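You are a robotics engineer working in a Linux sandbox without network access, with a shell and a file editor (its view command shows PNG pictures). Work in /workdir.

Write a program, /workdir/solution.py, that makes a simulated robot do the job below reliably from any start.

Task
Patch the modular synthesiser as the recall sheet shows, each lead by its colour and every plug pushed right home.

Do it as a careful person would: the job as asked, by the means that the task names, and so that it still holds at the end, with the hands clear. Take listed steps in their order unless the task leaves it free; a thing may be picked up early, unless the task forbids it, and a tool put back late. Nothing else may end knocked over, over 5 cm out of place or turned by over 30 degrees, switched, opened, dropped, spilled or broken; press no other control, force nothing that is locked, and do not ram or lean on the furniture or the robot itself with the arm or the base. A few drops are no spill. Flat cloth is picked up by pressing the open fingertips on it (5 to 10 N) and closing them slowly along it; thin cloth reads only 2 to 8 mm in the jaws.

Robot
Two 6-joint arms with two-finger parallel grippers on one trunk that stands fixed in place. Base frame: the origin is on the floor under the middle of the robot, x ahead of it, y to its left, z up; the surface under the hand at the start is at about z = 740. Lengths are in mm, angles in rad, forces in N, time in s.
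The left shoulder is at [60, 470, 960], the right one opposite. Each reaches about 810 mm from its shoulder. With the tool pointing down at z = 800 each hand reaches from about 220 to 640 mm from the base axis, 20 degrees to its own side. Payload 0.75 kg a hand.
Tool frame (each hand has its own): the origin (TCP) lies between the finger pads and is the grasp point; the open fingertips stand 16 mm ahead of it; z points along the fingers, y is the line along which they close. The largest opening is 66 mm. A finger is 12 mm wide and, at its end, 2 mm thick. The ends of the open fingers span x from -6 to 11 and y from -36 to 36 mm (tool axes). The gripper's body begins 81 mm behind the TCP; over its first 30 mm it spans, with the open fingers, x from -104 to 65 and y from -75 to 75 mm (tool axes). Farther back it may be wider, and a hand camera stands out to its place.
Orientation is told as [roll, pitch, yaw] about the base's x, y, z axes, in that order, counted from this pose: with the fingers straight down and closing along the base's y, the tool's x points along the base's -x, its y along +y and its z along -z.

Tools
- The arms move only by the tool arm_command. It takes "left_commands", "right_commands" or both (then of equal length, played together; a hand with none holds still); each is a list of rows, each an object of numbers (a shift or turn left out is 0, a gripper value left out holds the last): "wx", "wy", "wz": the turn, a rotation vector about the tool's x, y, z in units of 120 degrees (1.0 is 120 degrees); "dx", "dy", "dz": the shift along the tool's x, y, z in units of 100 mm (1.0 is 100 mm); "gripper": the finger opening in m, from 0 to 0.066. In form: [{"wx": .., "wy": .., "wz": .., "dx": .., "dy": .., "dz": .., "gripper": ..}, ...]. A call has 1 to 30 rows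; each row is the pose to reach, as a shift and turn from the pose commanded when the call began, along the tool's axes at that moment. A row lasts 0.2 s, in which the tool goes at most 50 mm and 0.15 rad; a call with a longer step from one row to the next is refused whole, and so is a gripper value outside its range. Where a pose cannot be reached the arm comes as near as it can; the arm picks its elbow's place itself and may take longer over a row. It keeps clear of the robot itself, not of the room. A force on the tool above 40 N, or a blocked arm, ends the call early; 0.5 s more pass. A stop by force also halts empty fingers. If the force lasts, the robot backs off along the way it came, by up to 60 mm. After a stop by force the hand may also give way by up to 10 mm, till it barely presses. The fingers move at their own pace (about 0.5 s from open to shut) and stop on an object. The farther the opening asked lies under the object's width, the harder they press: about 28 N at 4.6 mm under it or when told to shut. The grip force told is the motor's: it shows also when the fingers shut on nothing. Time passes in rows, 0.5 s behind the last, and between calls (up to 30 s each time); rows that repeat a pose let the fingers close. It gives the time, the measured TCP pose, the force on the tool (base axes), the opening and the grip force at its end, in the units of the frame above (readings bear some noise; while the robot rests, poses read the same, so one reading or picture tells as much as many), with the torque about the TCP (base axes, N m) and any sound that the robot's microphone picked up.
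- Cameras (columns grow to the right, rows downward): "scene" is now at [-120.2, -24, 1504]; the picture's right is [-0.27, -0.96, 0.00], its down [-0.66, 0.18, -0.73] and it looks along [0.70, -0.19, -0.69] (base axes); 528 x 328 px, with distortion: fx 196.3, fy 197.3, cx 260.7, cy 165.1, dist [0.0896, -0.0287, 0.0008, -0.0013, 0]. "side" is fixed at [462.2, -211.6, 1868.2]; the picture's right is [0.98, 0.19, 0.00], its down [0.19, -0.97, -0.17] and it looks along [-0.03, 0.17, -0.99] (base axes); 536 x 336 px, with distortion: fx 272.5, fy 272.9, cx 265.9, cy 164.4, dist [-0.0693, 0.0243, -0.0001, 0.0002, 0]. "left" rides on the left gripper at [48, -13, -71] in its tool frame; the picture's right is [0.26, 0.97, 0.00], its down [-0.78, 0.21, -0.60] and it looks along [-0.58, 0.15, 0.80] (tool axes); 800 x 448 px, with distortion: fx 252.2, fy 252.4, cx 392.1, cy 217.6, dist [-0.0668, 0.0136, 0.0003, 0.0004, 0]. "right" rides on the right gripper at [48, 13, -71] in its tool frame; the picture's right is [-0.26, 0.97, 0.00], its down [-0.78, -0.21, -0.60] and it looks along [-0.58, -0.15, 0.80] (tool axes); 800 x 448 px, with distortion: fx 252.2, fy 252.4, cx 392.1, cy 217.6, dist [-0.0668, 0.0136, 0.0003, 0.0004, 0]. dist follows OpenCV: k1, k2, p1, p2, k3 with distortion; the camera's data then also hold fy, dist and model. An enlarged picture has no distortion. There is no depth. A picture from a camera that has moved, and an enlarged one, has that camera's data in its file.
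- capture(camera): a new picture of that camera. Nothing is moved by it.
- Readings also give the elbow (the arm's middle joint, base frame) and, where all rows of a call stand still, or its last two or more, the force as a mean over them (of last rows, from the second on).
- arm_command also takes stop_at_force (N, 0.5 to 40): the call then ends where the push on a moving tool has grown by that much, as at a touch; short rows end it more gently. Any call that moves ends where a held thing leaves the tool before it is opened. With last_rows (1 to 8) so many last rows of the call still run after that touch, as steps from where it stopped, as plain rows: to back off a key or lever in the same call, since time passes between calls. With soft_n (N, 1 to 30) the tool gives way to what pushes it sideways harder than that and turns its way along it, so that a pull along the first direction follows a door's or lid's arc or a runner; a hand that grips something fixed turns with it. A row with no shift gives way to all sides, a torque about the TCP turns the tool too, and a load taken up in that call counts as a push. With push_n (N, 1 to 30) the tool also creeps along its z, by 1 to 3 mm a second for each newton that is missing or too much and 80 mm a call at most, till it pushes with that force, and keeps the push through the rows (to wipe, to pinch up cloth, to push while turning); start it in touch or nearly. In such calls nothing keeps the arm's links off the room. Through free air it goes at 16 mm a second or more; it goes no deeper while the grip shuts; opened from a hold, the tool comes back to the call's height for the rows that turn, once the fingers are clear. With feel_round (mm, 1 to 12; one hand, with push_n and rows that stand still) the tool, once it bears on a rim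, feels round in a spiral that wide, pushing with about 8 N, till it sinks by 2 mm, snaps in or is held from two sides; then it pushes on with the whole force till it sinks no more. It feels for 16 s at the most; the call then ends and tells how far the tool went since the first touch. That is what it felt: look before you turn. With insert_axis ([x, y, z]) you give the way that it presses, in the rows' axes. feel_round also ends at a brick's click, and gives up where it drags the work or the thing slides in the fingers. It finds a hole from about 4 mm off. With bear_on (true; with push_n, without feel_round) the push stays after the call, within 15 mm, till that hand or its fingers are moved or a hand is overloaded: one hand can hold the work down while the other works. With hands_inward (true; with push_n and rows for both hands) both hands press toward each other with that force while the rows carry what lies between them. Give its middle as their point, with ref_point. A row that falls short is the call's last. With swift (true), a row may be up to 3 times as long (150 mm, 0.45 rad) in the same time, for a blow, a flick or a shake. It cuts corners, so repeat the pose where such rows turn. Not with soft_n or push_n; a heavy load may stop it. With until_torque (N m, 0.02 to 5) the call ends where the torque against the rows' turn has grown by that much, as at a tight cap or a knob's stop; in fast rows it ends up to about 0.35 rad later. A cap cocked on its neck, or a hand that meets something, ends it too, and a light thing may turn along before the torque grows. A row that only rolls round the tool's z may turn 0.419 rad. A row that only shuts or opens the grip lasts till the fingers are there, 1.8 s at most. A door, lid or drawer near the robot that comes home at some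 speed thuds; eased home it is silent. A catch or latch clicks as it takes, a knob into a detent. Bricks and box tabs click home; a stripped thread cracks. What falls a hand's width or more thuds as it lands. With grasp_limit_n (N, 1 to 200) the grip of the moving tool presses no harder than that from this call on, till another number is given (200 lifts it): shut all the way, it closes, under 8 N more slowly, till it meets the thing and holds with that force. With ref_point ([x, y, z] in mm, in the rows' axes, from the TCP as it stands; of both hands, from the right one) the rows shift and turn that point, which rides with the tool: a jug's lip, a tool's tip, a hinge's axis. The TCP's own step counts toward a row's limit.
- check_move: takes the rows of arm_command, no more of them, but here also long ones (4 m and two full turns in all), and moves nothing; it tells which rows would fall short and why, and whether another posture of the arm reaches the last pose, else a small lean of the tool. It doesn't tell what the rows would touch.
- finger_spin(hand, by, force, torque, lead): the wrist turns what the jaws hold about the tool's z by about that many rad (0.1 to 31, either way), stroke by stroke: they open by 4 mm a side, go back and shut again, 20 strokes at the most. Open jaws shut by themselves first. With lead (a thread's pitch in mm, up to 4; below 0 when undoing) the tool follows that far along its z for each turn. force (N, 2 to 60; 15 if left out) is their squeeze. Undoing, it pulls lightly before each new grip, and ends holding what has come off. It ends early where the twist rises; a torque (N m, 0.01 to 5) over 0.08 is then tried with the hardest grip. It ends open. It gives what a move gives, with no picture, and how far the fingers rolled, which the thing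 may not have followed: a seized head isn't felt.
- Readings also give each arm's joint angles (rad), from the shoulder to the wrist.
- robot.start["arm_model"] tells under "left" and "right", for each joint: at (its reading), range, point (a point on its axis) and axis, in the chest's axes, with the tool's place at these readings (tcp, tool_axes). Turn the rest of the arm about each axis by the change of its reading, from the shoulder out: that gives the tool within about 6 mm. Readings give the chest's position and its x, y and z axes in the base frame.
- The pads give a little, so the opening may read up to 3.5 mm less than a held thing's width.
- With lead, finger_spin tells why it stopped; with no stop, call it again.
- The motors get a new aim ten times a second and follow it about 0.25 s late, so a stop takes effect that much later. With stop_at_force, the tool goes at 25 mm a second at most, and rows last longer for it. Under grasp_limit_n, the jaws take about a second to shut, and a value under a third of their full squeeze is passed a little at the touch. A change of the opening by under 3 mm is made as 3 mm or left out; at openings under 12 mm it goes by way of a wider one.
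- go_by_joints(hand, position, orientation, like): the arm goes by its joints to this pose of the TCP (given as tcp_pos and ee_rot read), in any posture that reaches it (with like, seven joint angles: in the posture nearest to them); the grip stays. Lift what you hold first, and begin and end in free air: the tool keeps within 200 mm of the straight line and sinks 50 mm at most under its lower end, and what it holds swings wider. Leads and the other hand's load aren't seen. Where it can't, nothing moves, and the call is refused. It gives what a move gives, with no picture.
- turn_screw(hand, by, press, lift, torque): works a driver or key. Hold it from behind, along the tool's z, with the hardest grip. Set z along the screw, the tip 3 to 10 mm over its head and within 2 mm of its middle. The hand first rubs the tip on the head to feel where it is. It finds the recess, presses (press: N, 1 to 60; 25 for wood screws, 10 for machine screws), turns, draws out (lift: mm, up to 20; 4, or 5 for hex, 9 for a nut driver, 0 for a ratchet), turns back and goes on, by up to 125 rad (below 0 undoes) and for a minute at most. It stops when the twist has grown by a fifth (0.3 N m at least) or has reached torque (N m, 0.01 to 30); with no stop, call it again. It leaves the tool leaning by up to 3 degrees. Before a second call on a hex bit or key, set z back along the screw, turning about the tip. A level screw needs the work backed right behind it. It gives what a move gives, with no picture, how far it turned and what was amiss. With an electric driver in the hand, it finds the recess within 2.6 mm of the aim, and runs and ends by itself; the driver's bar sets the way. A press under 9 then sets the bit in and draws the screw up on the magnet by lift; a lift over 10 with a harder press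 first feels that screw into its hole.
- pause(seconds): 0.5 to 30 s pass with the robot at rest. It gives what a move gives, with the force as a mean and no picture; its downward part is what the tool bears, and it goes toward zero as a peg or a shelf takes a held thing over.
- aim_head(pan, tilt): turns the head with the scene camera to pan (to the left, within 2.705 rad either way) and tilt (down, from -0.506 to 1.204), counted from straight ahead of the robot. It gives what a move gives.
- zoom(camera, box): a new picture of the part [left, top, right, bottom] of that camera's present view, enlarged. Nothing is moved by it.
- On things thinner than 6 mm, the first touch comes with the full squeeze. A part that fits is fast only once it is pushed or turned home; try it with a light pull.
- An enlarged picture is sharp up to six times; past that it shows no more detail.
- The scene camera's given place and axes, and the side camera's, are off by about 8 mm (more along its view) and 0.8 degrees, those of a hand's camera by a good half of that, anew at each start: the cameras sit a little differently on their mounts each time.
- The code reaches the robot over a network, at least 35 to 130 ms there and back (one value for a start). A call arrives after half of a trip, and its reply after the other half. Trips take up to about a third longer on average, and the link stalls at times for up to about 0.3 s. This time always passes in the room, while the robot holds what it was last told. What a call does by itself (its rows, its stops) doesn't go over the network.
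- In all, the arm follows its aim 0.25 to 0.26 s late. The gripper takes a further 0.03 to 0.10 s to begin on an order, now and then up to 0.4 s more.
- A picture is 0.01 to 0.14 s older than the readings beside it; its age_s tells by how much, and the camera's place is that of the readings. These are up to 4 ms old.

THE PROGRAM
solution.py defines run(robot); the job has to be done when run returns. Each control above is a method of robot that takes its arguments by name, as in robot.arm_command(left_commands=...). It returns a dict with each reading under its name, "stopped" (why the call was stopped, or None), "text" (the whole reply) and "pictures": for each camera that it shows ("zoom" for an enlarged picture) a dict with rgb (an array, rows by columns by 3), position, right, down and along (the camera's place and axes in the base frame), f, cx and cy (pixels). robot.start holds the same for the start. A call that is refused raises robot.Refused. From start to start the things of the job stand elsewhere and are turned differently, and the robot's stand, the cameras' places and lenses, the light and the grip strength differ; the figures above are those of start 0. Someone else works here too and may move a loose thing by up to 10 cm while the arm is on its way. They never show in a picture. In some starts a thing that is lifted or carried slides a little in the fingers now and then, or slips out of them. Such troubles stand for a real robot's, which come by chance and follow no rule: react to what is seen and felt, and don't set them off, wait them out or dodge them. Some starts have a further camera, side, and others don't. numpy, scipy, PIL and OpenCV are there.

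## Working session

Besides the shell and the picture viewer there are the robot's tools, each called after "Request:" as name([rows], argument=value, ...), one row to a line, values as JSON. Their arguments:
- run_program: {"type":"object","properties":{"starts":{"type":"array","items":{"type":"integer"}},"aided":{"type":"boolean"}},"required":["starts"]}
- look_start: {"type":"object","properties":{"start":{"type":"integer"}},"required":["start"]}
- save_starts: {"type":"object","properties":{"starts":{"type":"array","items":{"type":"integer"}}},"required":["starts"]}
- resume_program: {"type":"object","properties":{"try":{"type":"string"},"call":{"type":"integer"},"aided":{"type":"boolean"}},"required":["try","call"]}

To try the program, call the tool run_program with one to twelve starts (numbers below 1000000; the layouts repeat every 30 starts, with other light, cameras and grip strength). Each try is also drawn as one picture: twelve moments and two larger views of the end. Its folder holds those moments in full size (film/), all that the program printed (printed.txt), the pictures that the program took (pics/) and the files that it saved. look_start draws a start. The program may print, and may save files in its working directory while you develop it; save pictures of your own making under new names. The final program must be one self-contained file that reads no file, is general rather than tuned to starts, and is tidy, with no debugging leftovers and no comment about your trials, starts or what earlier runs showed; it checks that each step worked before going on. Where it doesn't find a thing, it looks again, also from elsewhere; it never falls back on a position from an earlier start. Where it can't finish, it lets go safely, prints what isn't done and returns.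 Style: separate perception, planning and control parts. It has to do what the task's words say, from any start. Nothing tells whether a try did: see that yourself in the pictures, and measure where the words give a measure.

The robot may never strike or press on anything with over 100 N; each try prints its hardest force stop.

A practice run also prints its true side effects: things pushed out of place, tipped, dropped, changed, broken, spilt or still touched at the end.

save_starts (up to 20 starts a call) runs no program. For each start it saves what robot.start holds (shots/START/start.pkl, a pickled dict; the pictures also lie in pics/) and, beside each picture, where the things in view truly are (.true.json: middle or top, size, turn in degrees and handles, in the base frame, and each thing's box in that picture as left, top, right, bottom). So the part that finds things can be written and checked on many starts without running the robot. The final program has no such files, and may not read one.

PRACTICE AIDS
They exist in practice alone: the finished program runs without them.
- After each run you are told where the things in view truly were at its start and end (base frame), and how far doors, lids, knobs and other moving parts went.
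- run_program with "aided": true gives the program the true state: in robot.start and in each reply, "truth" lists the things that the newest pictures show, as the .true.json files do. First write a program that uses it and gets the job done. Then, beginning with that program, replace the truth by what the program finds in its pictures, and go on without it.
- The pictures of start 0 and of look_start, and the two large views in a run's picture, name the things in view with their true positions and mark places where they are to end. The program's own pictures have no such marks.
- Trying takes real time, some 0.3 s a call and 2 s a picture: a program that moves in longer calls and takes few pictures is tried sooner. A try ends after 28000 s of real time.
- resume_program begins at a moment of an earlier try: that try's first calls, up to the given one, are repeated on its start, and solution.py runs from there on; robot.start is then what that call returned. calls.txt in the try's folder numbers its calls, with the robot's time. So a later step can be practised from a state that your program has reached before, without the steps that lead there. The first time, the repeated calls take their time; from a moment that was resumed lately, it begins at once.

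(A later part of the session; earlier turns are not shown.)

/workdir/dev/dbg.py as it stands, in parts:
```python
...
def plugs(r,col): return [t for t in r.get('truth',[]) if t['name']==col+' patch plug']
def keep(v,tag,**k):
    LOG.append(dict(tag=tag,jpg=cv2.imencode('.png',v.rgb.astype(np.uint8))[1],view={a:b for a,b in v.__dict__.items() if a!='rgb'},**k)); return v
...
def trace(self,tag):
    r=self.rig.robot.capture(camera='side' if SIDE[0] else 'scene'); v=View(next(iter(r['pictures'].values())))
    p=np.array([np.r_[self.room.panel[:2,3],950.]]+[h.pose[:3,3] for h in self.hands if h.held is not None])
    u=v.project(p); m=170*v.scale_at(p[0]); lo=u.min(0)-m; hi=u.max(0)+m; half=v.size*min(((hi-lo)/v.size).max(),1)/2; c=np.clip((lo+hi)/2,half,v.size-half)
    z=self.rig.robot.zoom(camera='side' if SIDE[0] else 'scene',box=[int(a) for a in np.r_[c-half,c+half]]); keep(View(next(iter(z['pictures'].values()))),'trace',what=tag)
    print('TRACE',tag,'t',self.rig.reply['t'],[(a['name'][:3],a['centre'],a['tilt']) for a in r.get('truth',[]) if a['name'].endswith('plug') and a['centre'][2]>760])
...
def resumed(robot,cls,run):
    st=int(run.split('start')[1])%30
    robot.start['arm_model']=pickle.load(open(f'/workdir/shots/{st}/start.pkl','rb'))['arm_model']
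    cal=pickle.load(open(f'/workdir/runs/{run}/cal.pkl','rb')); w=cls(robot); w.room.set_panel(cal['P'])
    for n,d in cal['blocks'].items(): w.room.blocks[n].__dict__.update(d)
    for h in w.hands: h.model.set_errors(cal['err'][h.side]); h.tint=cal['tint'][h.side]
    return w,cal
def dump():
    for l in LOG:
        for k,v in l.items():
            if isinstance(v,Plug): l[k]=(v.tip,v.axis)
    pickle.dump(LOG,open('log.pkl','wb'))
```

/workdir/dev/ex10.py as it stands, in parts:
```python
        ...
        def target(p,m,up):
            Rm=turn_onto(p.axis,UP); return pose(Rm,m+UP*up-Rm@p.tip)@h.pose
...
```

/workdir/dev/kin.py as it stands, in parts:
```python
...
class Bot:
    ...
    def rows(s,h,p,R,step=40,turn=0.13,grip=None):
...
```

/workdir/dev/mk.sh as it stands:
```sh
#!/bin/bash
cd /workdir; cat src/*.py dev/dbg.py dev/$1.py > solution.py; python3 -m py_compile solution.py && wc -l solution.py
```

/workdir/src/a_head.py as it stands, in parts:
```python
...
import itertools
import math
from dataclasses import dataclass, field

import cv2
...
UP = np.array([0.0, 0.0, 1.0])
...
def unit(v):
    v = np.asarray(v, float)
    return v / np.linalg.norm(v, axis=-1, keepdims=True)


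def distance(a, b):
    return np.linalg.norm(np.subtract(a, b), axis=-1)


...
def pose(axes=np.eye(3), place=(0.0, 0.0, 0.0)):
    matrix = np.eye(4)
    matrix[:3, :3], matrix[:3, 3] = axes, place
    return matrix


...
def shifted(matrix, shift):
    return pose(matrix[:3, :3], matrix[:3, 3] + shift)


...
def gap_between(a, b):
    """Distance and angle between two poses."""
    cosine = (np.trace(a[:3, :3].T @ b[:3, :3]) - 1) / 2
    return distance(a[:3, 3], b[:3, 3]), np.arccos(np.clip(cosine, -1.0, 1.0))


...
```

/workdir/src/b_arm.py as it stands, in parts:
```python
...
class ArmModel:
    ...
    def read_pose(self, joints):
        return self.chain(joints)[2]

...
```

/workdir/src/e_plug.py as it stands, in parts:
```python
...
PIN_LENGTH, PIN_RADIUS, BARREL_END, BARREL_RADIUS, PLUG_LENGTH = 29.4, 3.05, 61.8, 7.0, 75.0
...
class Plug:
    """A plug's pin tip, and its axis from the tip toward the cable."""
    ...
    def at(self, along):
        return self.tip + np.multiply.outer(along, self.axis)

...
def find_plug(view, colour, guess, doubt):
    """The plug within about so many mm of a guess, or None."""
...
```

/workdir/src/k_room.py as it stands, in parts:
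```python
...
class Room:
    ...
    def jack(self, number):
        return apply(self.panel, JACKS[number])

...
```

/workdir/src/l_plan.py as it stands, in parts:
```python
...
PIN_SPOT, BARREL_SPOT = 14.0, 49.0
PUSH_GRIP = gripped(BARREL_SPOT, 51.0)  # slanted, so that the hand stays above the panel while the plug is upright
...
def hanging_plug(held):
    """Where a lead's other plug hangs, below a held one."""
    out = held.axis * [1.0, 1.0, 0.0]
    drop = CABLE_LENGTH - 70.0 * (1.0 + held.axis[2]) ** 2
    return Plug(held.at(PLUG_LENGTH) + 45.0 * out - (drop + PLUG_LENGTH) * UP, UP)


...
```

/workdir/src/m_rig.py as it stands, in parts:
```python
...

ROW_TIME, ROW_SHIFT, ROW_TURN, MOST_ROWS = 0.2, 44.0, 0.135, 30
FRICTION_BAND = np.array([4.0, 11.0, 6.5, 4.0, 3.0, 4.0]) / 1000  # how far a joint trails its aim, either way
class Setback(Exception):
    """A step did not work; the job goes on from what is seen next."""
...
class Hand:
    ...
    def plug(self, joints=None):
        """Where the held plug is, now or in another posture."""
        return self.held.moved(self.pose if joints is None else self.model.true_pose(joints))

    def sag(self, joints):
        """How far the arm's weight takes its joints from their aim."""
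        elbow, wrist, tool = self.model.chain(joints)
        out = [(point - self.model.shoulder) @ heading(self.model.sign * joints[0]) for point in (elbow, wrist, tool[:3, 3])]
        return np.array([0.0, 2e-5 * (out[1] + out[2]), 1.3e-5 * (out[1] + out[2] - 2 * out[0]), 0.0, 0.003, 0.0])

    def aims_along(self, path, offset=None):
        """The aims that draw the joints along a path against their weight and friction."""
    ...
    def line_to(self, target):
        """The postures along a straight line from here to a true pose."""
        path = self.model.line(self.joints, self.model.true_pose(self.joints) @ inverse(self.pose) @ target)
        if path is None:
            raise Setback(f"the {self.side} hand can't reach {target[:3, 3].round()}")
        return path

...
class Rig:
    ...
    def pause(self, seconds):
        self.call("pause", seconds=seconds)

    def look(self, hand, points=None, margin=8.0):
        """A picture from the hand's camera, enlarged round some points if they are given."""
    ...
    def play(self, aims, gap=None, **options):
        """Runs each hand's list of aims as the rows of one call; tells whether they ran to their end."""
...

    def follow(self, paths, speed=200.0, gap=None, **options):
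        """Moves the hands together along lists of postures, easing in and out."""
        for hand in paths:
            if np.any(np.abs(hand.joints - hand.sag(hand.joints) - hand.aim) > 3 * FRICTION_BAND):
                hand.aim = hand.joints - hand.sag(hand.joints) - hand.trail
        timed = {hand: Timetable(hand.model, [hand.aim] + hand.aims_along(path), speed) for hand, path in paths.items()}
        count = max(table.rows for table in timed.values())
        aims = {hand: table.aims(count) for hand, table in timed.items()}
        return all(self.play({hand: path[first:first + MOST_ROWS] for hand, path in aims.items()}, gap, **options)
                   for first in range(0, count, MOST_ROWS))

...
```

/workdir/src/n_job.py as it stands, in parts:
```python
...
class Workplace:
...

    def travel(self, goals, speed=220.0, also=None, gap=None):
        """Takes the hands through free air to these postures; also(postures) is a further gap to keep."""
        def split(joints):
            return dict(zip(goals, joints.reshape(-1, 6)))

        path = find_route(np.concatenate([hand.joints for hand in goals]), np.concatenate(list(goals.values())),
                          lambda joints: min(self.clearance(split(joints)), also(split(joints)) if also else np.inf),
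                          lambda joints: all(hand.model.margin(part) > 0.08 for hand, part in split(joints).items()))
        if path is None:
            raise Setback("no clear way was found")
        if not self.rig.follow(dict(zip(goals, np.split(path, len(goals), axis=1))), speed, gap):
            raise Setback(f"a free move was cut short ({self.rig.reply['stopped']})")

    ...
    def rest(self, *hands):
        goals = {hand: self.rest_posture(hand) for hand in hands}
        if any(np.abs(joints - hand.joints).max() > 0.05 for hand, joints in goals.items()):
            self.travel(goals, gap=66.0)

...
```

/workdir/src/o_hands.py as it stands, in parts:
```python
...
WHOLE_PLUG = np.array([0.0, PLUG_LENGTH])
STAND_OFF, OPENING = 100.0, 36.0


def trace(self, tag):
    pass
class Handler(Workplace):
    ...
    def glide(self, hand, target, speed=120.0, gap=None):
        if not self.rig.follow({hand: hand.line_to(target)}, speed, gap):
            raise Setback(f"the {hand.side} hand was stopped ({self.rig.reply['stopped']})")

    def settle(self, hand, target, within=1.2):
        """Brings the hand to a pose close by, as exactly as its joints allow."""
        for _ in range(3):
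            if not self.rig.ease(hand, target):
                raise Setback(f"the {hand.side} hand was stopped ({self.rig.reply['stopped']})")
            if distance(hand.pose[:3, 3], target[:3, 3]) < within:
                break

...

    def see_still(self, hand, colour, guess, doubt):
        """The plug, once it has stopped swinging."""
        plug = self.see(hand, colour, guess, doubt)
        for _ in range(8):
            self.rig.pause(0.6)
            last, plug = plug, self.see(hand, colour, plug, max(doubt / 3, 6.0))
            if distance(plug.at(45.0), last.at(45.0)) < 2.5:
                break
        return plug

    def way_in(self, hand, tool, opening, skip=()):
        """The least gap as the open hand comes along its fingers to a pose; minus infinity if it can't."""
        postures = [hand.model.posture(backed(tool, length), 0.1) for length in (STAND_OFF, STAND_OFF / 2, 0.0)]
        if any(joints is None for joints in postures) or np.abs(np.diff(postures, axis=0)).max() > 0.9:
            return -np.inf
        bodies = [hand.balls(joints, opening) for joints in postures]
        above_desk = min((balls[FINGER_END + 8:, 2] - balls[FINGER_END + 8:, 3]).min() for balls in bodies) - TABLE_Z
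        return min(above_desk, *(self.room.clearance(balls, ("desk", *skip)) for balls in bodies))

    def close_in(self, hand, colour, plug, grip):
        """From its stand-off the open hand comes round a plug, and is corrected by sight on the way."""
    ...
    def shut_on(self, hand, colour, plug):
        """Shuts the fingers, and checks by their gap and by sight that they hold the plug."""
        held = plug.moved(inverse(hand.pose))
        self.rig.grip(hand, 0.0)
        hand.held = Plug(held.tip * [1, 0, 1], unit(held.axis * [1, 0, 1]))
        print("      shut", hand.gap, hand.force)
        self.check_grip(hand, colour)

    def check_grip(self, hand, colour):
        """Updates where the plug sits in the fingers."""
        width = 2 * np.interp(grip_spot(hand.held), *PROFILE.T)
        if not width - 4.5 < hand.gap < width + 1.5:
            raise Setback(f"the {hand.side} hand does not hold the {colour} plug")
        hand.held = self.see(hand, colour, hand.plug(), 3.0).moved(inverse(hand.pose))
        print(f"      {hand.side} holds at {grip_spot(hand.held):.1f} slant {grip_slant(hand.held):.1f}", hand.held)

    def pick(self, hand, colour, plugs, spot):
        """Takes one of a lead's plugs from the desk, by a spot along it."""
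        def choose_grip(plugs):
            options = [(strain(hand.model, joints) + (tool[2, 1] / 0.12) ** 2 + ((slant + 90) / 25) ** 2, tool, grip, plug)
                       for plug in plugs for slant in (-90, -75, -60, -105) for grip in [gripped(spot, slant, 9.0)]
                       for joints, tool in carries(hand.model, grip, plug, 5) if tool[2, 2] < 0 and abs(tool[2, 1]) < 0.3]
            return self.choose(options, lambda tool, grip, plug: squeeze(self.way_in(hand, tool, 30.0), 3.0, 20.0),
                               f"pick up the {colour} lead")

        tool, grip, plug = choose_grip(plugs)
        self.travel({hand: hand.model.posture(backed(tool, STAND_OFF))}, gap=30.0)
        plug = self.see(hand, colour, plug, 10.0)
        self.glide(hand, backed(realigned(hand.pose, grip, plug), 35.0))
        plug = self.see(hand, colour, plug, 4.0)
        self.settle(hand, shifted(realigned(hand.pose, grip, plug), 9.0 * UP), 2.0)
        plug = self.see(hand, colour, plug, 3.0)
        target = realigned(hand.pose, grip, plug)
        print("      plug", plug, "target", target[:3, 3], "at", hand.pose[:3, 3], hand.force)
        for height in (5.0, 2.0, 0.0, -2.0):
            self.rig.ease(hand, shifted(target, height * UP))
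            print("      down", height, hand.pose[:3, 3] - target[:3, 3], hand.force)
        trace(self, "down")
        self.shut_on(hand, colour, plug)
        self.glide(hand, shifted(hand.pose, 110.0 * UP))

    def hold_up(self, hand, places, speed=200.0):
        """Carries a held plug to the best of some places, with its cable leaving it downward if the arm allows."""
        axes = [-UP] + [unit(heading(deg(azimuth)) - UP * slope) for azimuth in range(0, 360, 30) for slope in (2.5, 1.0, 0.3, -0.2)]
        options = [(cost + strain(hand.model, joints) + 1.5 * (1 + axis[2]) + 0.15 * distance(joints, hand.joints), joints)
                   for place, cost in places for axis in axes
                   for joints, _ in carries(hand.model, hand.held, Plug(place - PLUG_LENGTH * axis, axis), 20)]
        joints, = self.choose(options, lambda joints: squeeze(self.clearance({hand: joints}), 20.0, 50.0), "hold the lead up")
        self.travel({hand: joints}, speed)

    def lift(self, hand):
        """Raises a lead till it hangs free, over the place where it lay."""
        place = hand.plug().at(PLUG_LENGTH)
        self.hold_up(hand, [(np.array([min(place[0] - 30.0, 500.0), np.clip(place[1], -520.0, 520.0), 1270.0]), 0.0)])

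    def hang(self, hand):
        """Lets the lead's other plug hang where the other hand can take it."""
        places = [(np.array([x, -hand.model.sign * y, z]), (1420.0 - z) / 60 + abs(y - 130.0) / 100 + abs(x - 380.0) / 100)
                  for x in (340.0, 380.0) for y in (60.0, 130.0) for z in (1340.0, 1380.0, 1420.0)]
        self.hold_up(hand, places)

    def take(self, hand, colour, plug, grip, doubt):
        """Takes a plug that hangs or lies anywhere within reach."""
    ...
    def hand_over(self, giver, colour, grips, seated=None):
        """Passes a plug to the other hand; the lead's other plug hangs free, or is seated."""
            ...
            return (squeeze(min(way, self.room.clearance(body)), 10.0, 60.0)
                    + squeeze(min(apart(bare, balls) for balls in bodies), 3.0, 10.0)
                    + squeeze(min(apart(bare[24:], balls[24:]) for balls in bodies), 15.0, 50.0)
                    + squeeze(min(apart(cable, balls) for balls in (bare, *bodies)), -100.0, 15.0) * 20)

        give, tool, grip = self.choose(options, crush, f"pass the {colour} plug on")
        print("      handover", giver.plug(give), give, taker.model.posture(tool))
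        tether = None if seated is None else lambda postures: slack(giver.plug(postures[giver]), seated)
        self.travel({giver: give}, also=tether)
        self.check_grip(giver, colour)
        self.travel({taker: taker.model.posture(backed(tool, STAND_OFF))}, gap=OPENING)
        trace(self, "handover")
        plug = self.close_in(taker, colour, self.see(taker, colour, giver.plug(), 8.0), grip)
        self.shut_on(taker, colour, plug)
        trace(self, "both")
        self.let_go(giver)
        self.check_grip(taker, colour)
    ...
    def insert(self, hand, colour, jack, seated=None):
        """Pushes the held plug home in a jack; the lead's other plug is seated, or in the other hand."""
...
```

View /workdir/tmp/m.png

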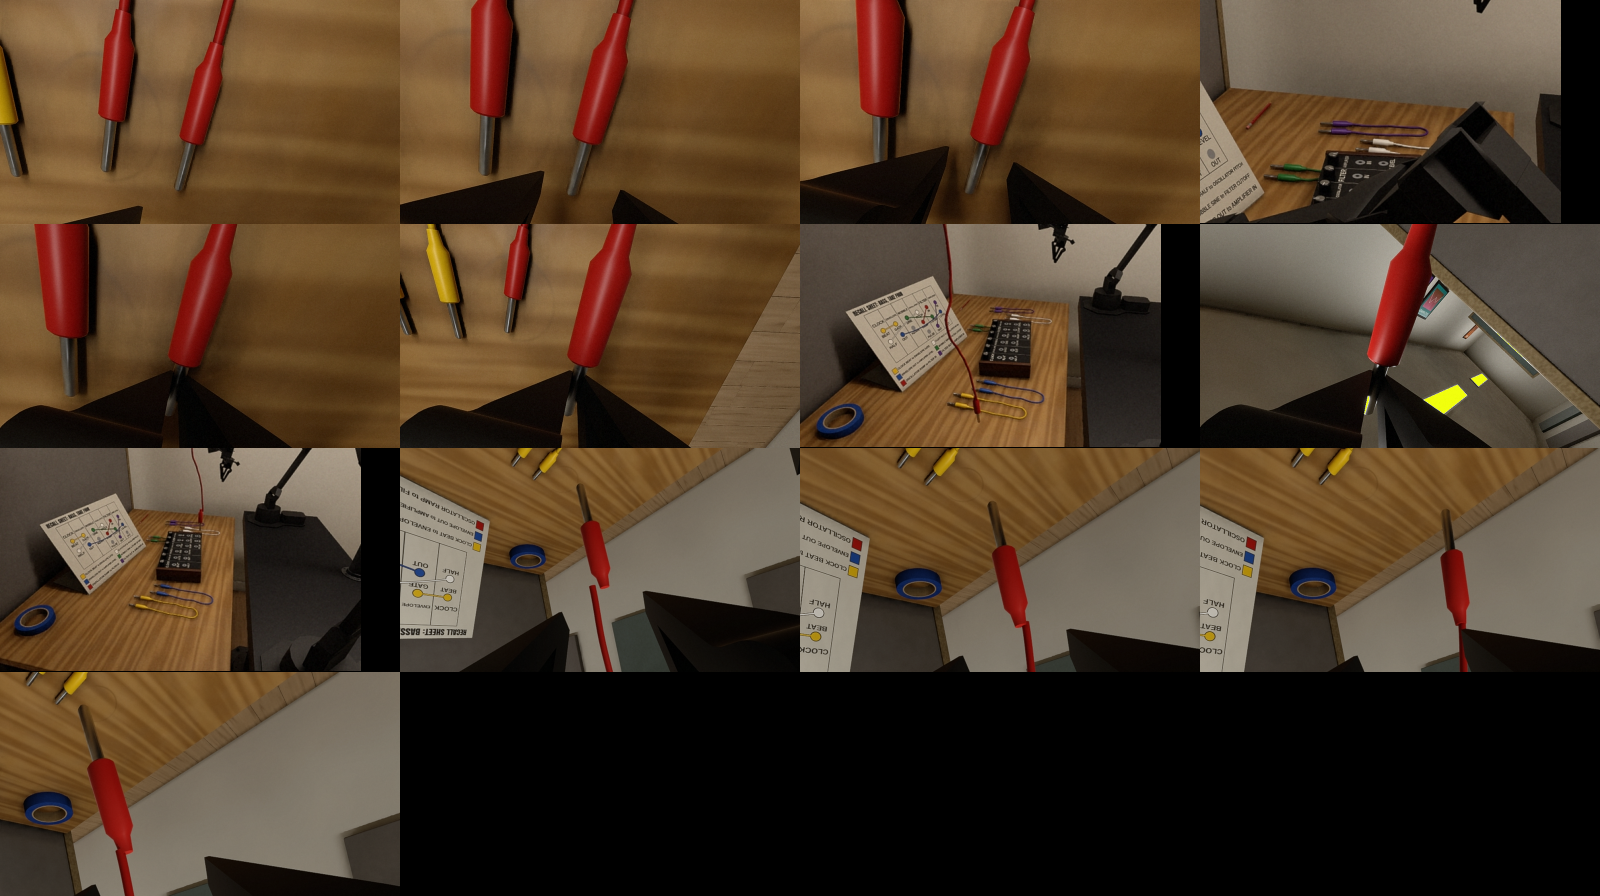

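```bash
cd /workdir; python3 - <<'E'
p='src/m_rig.py'; s=open(p).read()
a=s.index('    def follow(')
s=s[:a]+'''    def follow(self, paths, speed=200.0, gap=None, easing=3):
        """Moves the hands together along lists of postures; tells whether they got to the end."""
        for hand in paths:
            if np.any(np.abs(hand.joints - hand.sag(hand.joints) - hand.aim) > 3 * FRICTION_BAND):
                hand.aim = hand.joints - hand.sag(hand.joints) - hand.trail
        aims = {hand: np.array([hand.aim] + hand.aims_along(path)) for hand, path in paths.items()}
        return all(self.play(call, gap) for call in timetable(aims, speed, easing))

    def ease(self, hand, target, speed=60.0):
        """A short straight move, reckoned from where the hand has come to rest under its present aim."""
        aims = np.array([hand.aim] + hand.aims_along(hand.line_to(target), hand.joints - hand.aim - hand.trail))
        return all(self.play(call) for call in timetable({hand: aims}, speed, 2))


def timetable(aims, speed, easing):
    """Cuts equally long paths of aims into calls of rows; each call speeds up and slows down over so many rows."""
    def rows_needed(hand, path):
        poses = [hand.model.read_pose(joints) for joints in path]
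        shifts, turns = np.array([gap_between(a, b) for a, b in zip(poses, poses[1:])]).T
        return np.max([shifts / min(speed * ROW_TIME, ROW_SHIFT), turns / ROW_TURN,
                       np.abs(np.diff(path, axis=0)).max(axis=1) / ROW_JOINT], axis=0)

    marks = np.r_[0.0, np.cumsum(np.max([rows_needed(*item) for item in aims.items()], axis=0) + 1e-6)]
    calls = math.ceil(marks[-1] / (MOST_ROWS + 1 - easing))
    for first, last in itertools.pairwise(np.linspace(0.0, marks[-1], calls + 1)):
        places = np.linspace(first, last, math.ceil(last - first) + 1)[1:]
        places = np.r_[np.full(easing - 1, first), places, np.full(easing - 1, last)]
        yield {hand: list(np.array([np.convolve(np.interp(places, marks, joint), np.ones(easing) / easing, "valid")
                                    for joint in path.T]).T) for hand, path in aims.items()}


'''
s=s.replace("ROW_TIME, ROW_SHIFT, ROW_TURN, MOST_ROWS = 0.2, 44.0, 0.135, 30","ROW_TIME, ROW_SHIFT, ROW_TURN, ROW_JOINT, MOST_ROWS = 0.2, 44.0, 0.135, 0.2, 30")
open(p,'w').write(s)
E
cat > dev/ex14.py <<'E'
def run(robot):
    w,cal=resumed(robot,Handler,'019_start4'); rig=w.rig; L,R=w.hands; out=[]
    for k in range(4):
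        for i in range(7):
            r=robot.capture(camera='side'); p=[a['centre'] for a in plugs(r,'red')]
            out.append((round(rig.reply['t'],1),*min(p,key=lambda c:c[2])[:2])); time.sleep(0.12)
        print(out[-7:]); rig.pause(4)
E
dev/mk.sh ex14
```

```text
1616 solution.py
```

Request:
resume_program(try="019_start4", call=76, aided=true)

```text
start 4: the program ran to its end; ended at 140 s after 32 calls; force stops 0; side effects: modular red lead a is still touched; picture: runs/020_start4/film.png
truly, at the start (base frame, mm): yellow patch lead middle [423.0, 232.0, 743.0]; yellow patch plug middle [550.0, 250.0, 747.0], turned 88.0 degrees; yellow patch plug middle [549.0, 205.0, 747.0], turned 88.0 degrees; white patch lead middle [389.0, -432.0, 743.0]; white patch plug middle [514.0, -408.0, 747.0], turned 90.0 degrees; white patch plug middle [514.0, -453.0, 747.0], turned 90.0 degrees; blue patch lead middle [372.0, 149.0, 743.0]; blue patch plug middle [499.0, 166.0, 747.0], turned 87.0 degrees; blue patch plug middle [497.0, 121.0, 747.0], turned 87.0 degrees; green patch lead middle [546.0, -302.0, 743.0]; green patch plug middle [662.0, -245.0, 747.0], turned 93.0 degrees; green patch plug middle [664.0, -290.0, 747.0], turned 93.0 degrees; red patch lead middle [427.0, 358.0, 743.0]; red patch plug middle [555.0, 354.0, 747.0], turned 78.0 degrees; red patch plug middle [545.0, 310.0, 747.0], turned 78.0 degrees; purple patch lead middle [498.0, -532.0, 743.0]
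truly, at the end (base frame, mm): yellow patch lead middle [423.0, 232.0, 743.0]; yellow patch plug middle [550.0, 250.0, 747.0], turned 88.0 degrees; yellow patch plug middle [549.0, 205.0, 747.0], turned 88.0 degrees; white patch lead middle [389.0, -432.0, 743.0]; white patch plug middle [514.0, -408.0, 747.0], turned 90.0 degrees; white patch plug middle [514.0, -453.0, 747.0], turned 90.0 degrees; blue patch lead middle [372.0, 149.0, 743.0]; blue patch plug middle [499.0, 166.0, 747.0], turned 87.0 degrees; blue patch plug middle [497.0, 121.0, 747.0], turned 87.0 degrees; green patch lead middle [546.0, -302.0, 743.0]; green patch plug middle [662.0, -245.0, 747.0], turned 93.0 degrees; green patch plug middle [664.0, -290.0, 747.0], turned 93.0 degrees; red patch lead middle [378.0, 118.0, 1254.0]; red patch plug middle [383.0, 138.0, 1461.0], turned 117.0 degrees; red patch plug middle [363.0, 99.0, 1043.0], turned 161.0 degrees; purple patch lead middle [498.0, -532.0, 743.0]
[(114.9, 341.0, 153.0), (114.9, 346.0, 134.0), (114.9, 372.0, 76.0), (114.9, 387.0, 49.0), (114.9, 371.0, 89.0), (114.9, 345.0, 143.0), (114.9, 344.0, 139.0)]
[(121.1, 370.0, 80.0), (121.1, 380.0, 65.0), (121.1, 369.0, 97.0), (121.1, 350.0, 132.0), (121.1, 348.0, 126.0), (121.1, 366.0, 87.0), (121.1, 379.0, 67.0)]
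[(127.2, 367.0, 100.0), (127.2, 354.0, 123.0), (127.2, 352.0, 117.0), (127.2, 365.0, 89.0), (127.2, 375.0, 77.0), (127.2, 370.0, 94.0), (127.2, 356.0, 119.0)]
[(133.3, 355.0, 111.0), (133.3, 364.0, 92.0), (133.3, 372.0, 84.0), (133.3, 368.0, 98.0), (133.3, 358.0, 114.0), (133.3, 355.0, 112.0), (133.3, 362.0, 96.0)]
```

```bash
cd /workdir; python3 - <<'E'
p='src/a_head.py'; s=open(p).read()
s=s.replace("import math\n","import math\nimport time\n"); open(p,'w').write(s)
p='src/n_job.py'; s=open(p).read()
s=s.replace("also=None, gap=None):","also=None, gap=None, easing=3):").replace("axis=1))), speed, gap):","axis=1))), speed, gap, easing):")
open(p,'w').write(s)
p='src/o_hands.py'; s=open(p).read()
s=s.replace("STAND_OFF, OPENING = 100.0, 36.0\n","STAND_OFF, OPENING = 100.0, 36.0\nSWING_PERIOD, SWING_DECAY = 1.25, 15.0  # of a hanging lead, in s\nCALM = round(SWING_PERIOD / ROW_TIME)  # moves that ease over so many rows leave a hanging lead at rest\n")
a=s.index('    def see_still'); b=s.index('    def way_in')
s=s[:a]+'''    def see_still(self, hand, colour, guess, doubt):
        """A hanging plug, once it has stopped swinging."""
        for _ in range(5):
            views = []
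            for _ in range(3):
                time.sleep(SWING_PERIOD / 4)
                views.append(keep(self.rig.look(hand, guess.at(WHOLE_PLUG), 10.0 + 1.2 * doubt), "swing", guess=guess, doubt=doubt, colour=colour))
            plugs = list(filter(None, (find_plug(view, colour, guess, doubt) for view in views)))
            if len(plugs) < 2:
                break
            places = np.array([plug.at(45.0) for plug in plugs])
            axis, swing = unit(sum(plug.axis for plug in plugs)), distance(places, places.mean(axis=0)).max()
            guess, doubt = Plug(places.mean(axis=0) - 45.0 * axis, axis), 12.0 + swing
            print(f"      swing {swing:.1f}")
            if swing < 3.0:
                return guess
            self.rig.pause(float(np.clip(SWING_DECAY * math.log(swing / 2.2), 3.0, 30.0)))
        raise Setback(f"the {colour} plug was not seen to hang still")

'''+s[b:]
a=s.index("        for height in (5.0, 2.0, 0.0, -2.0):"); b=s.index("        self.shut_on(hand, colour, plug)\n        self.glide(hand, shifted(hand.pose, 110")
s=s[:a]+'''        self.settle(hand, shifted(target, 0.5 * UP), 1.6)
        print("      down", hand.pose[:3, 3] - target[:3, 3], hand.force)
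'''+s[b:]
s=s.replace('''    def hold_up(self, hand, places, speed=200.0):''','''    def hold_up(self, hand, places):''').replace("self.travel({hand: joints}, speed)","self.travel({hand: joints}, 160.0, easing=CALM)")
s=s.replace('''np.clip(place[1], -520.0, 520.0), 1270.0]), 0.0)])
''','''np.clip(place[1], -520.0, 520.0), 1060.0]), 0.0)])
        self.glide(hand, shifted(hand.pose, 130.0 * UP), 35.0)
        self.hold_up(hand, [(hand.plug().at(PLUG_LENGTH) + 110.0 * UP, 0.0)])
''')
s=s.replace("self.travel({giver: give}, also=tether)","self.travel({giver: give}, 160.0, tether, easing=CALM)")
open(p,'w').write(s)
E
cat > dev/ex14.py <<'E'
def run(robot):
    w,cal=resumed(robot,Handler,'019_start4'); rig=w.rig; L,R=w.hands; patch=cal['patch']; found={k:[Plug(*p) for p in v] for k,v in cal['found'].items()}
    try:
        col='red'; a,b=patch[col]
        w.pick(L,col,found[col],PIN_SPOT); w.check_grip(L,col); w.lift(L); trace(w,'lifted'); w.hang(L); w.check_grip(L,col); trace(w,'hang')
        w.take(R,col,hanging_plug(L.plug()),PUSH_GRIP,45.0)
        w.insert(R,col,b); seated=Plug(w.room.jack(b)-PIN_LENGTH*UP,UP)
        w.hand_over(L,col,[PUSH_GRIP],seated); w.rest(L)
        w.insert(R,col,a,seated); w.rest(R); trace(w,'end')
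    except Setback as e: print('SETBACK',e); trace(w,'fail')
    finally: dump()
E
sed -i "s/m=170\*v.scale_at/m=230*v.scale_at/" dev/dbg.py; dev/mk.sh ex14
```

```text
1632 solution.py
```

Request:
resume_program(try="019_start4", call=53, aided=true)

```text
start 4: the program ran to its end; ended at 221 s after 119 calls; force stops 0; side effects: none; picture: runs/021_start4/film.png
truly, at the start (base frame, mm): yellow patch lead middle [423.0, 232.0, 743.0]; yellow patch plug middle [550.0, 250.0, 747.0], turned 88.0 degrees; yellow patch plug middle [549.0, 205.0, 747.0], turned 88.0 degrees; white patch lead middle [389.0, -432.0, 743.0]; white patch plug middle [514.0, -408.0, 747.0], turned 90.0 degrees; white patch plug middle [514.0, -453.0, 747.0], turned 90.0 degrees; blue patch lead middle [372.0, 149.0, 743.0]; blue patch plug middle [499.0, 166.0, 747.0], turned 87.0 degrees; blue patch plug middle [497.0, 121.0, 747.0], turned 87.0 degrees; green patch lead middle [546.0, -302.0, 743.0]; green patch plug middle [662.0, -245.0, 747.0], turned 93.0 degrees; green patch plug middle [664.0, -290.0, 747.0], turned 93.0 degrees; red patch lead middle [427.0, 358.0, 743.0]; red patch plug middle [555.0, 354.0, 747.0], turned 78.0 degrees; red patch plug middle [545.0, 310.0, 747.0], turned 78.0 degrees; purple patch lead middle [498.0, -532.0, 743.0]
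truly, at the end (base frame, mm): yellow patch lead middle [423.0, 232.0, 743.0]; yellow patch plug middle [550.0, 250.0, 747.0], turned 88.0 degrees; yellow patch plug middle [549.0, 205.0, 747.0], turned 88.0 degrees; white patch lead middle [389.0, -432.0, 743.0]; white patch plug middle [514.0, -408.0, 747.0], turned 90.0 degrees; white patch plug middle [514.0, -453.0, 747.0], turned 90.0 degrees; blue patch lead middle [372.0, 149.0, 743.0]; blue patch plug middle [499.0, 166.0, 747.0], turned 87.0 degrees; blue patch plug middle [497.0, 121.0, 747.0], turned 87.0 degrees; green patch lead middle [546.0, -302.0, 743.0]; green patch plug middle [662.0, -245.0, 747.0], turned 93.0 degrees; green patch plug middle [664.0, -290.0, 747.0], turned 93.0 degrees; red patch lead middle [434.0, -143.0, 860.0]; red patch plug middle [463.0, -246.0, 807.0], turned -136.0 degrees; red patch plug middle [497.0, -185.0, 808.0], turned -155.0 degrees; purple patch lead middle [498.0, -532.0, 743.0]
))
TRACE handover t 173.7 [('red', [536.0, -48.0, 1009.0], 71), ('red', [497.0, -186.0, 808.0], 1)]
      fit 0.78 moved [ 0.02 -2.72  0.99] 0.9
      fit 0.83 moved [ 0.36  0.12 -0.38] 0.0
      fit 0.79 moved [ 0.47  0.39 -0.69] 0.1
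      off [-0.01 -0.01 -0.99]
      shut 12.6 [ 2.53  1.44 -0.1 ]
      fit 0.73 moved [ 0.27 -0.28 -0.37] 0.6
      right holds at 49.0 slant 51.3 Plug(tip=array([38.24,  0.91, 36.55]), axis=array([-0.78, -0.01, -0.63]))
TRACE both t 180.3 [('red', [537.0, -48.0, 1009.0], 70), ('red', [497.0, -186.0, 808.0], 1)]
      fit 0.76 moved [ 0.11 -0.16  0.02] 0.1
      right holds at 49.1 slant 51.2 Plug(tip=array([38.32,  1.04, 36.49]), axis=array([-0.78, -0.01, -0.63]))
      chose at cost 0.13
      azimuth -28.000000000000004 [ 1.06  0.76  1.5  -1.12  1.15  2.11]
TRACE over t 195.0 [('red', [447.0, -138.0, 929.0], 1), ('red', [497.0, -186.0, 808.0], 0)]
      fit 0.73 moved [-0.38 -0.37 -0.71] 0.2
      aim 0.68 [ 1.54  0.96 21.62] [-0.06 -0.64] [-0.7   0.8   0.22] [0.3 0.6 0.7]
      fit 0.73 moved [-0.14 -0.29 -0.01] 1.3
      aim 0.68 [-1.09 -0.33  7.87] [ 1.12 -0.56] [-0.55  0.53  0.  ] [ 0.7 -0.6  1.8]
      fit 0.79 moved [0.06 0.64 0.22] 1.8
      aim 0.64 [ 0.3  -0.74  5.8 ] [-1.4   1.14] [ 0.04  0.42 -0.29] [-0.8 -3.8  0.6]
      fit 0.71 moved [-0.16 -0.38 -0.  ] 3.7
      aim 0.53 [-2.47  2.83  1.73] [ 2.66 -2.08] [-0.48  0.47 -0.37] [ 2.2  3.2 -1.7]
      fit 0.71 moved [ 0.1  -0.16 -0.23] 1.6
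      aim 0.62 [-1.23  0.35  4.62] [ 1.64 -1.08] [-0.21  0.5  -0.13] [ 0.2 -0.2  1.1]
      fit 0.63 moved [-0.11  0.68  0.67] 1.3
      aim 0.64 [-1.79  0.54  4.43] [ 1.25 -0.78] [ 0.73  0.19 -0.56] [-0.9 -2.8 -0.2]
      fit 0.68 moved [-0.54 -0.24 -0.16] 0.7
      aim 0.62 [ 0.62 -0.31  2.74] [ 0.37 -0.22] [ 0.37 -0.03 -0.71] [-1.  -2.2  0.9]
      press 0 [ 0.39  0.14 29.88] [-3.  -4.4  5. ] [] None
      press 0 [ 0.75  0.28 29.87] [-2.4 -0.7  9.7] [] None
      press 4 [ 0.73  0.17 29.97] [-0.4 -2.1 13.2] [] None
      press 8 [ 0.5   0.03 29.98] [ 0.7 -0.4 17.9] [] None
      press 12 [-2.05 -0.15 29.46] [-2.4 -2.3 24. ] [] None
      press 16 [-2.47 -0.19 29.28] [-2.3 -1.2 28.8] [] None
      press 20 [-21.33   2.81  -5.57] [-1.3  4.2  9.2] [] None
TRACE in t 214.1 [('red', [428.0, -134.0, 811.0], 77), ('red', [497.0, -185.0, 808.0], 1)]
TRACE out t 216.9 [('red', [446.0, -218.0, 807.0], 90), ('red', [497.0, -185.0, 808.0], 0)]
TRACE end t 220.6 [('red', [463.0, -246.0, 807.0], 90), ('red', [497.0, -185.0, 808.0], 0)]
```

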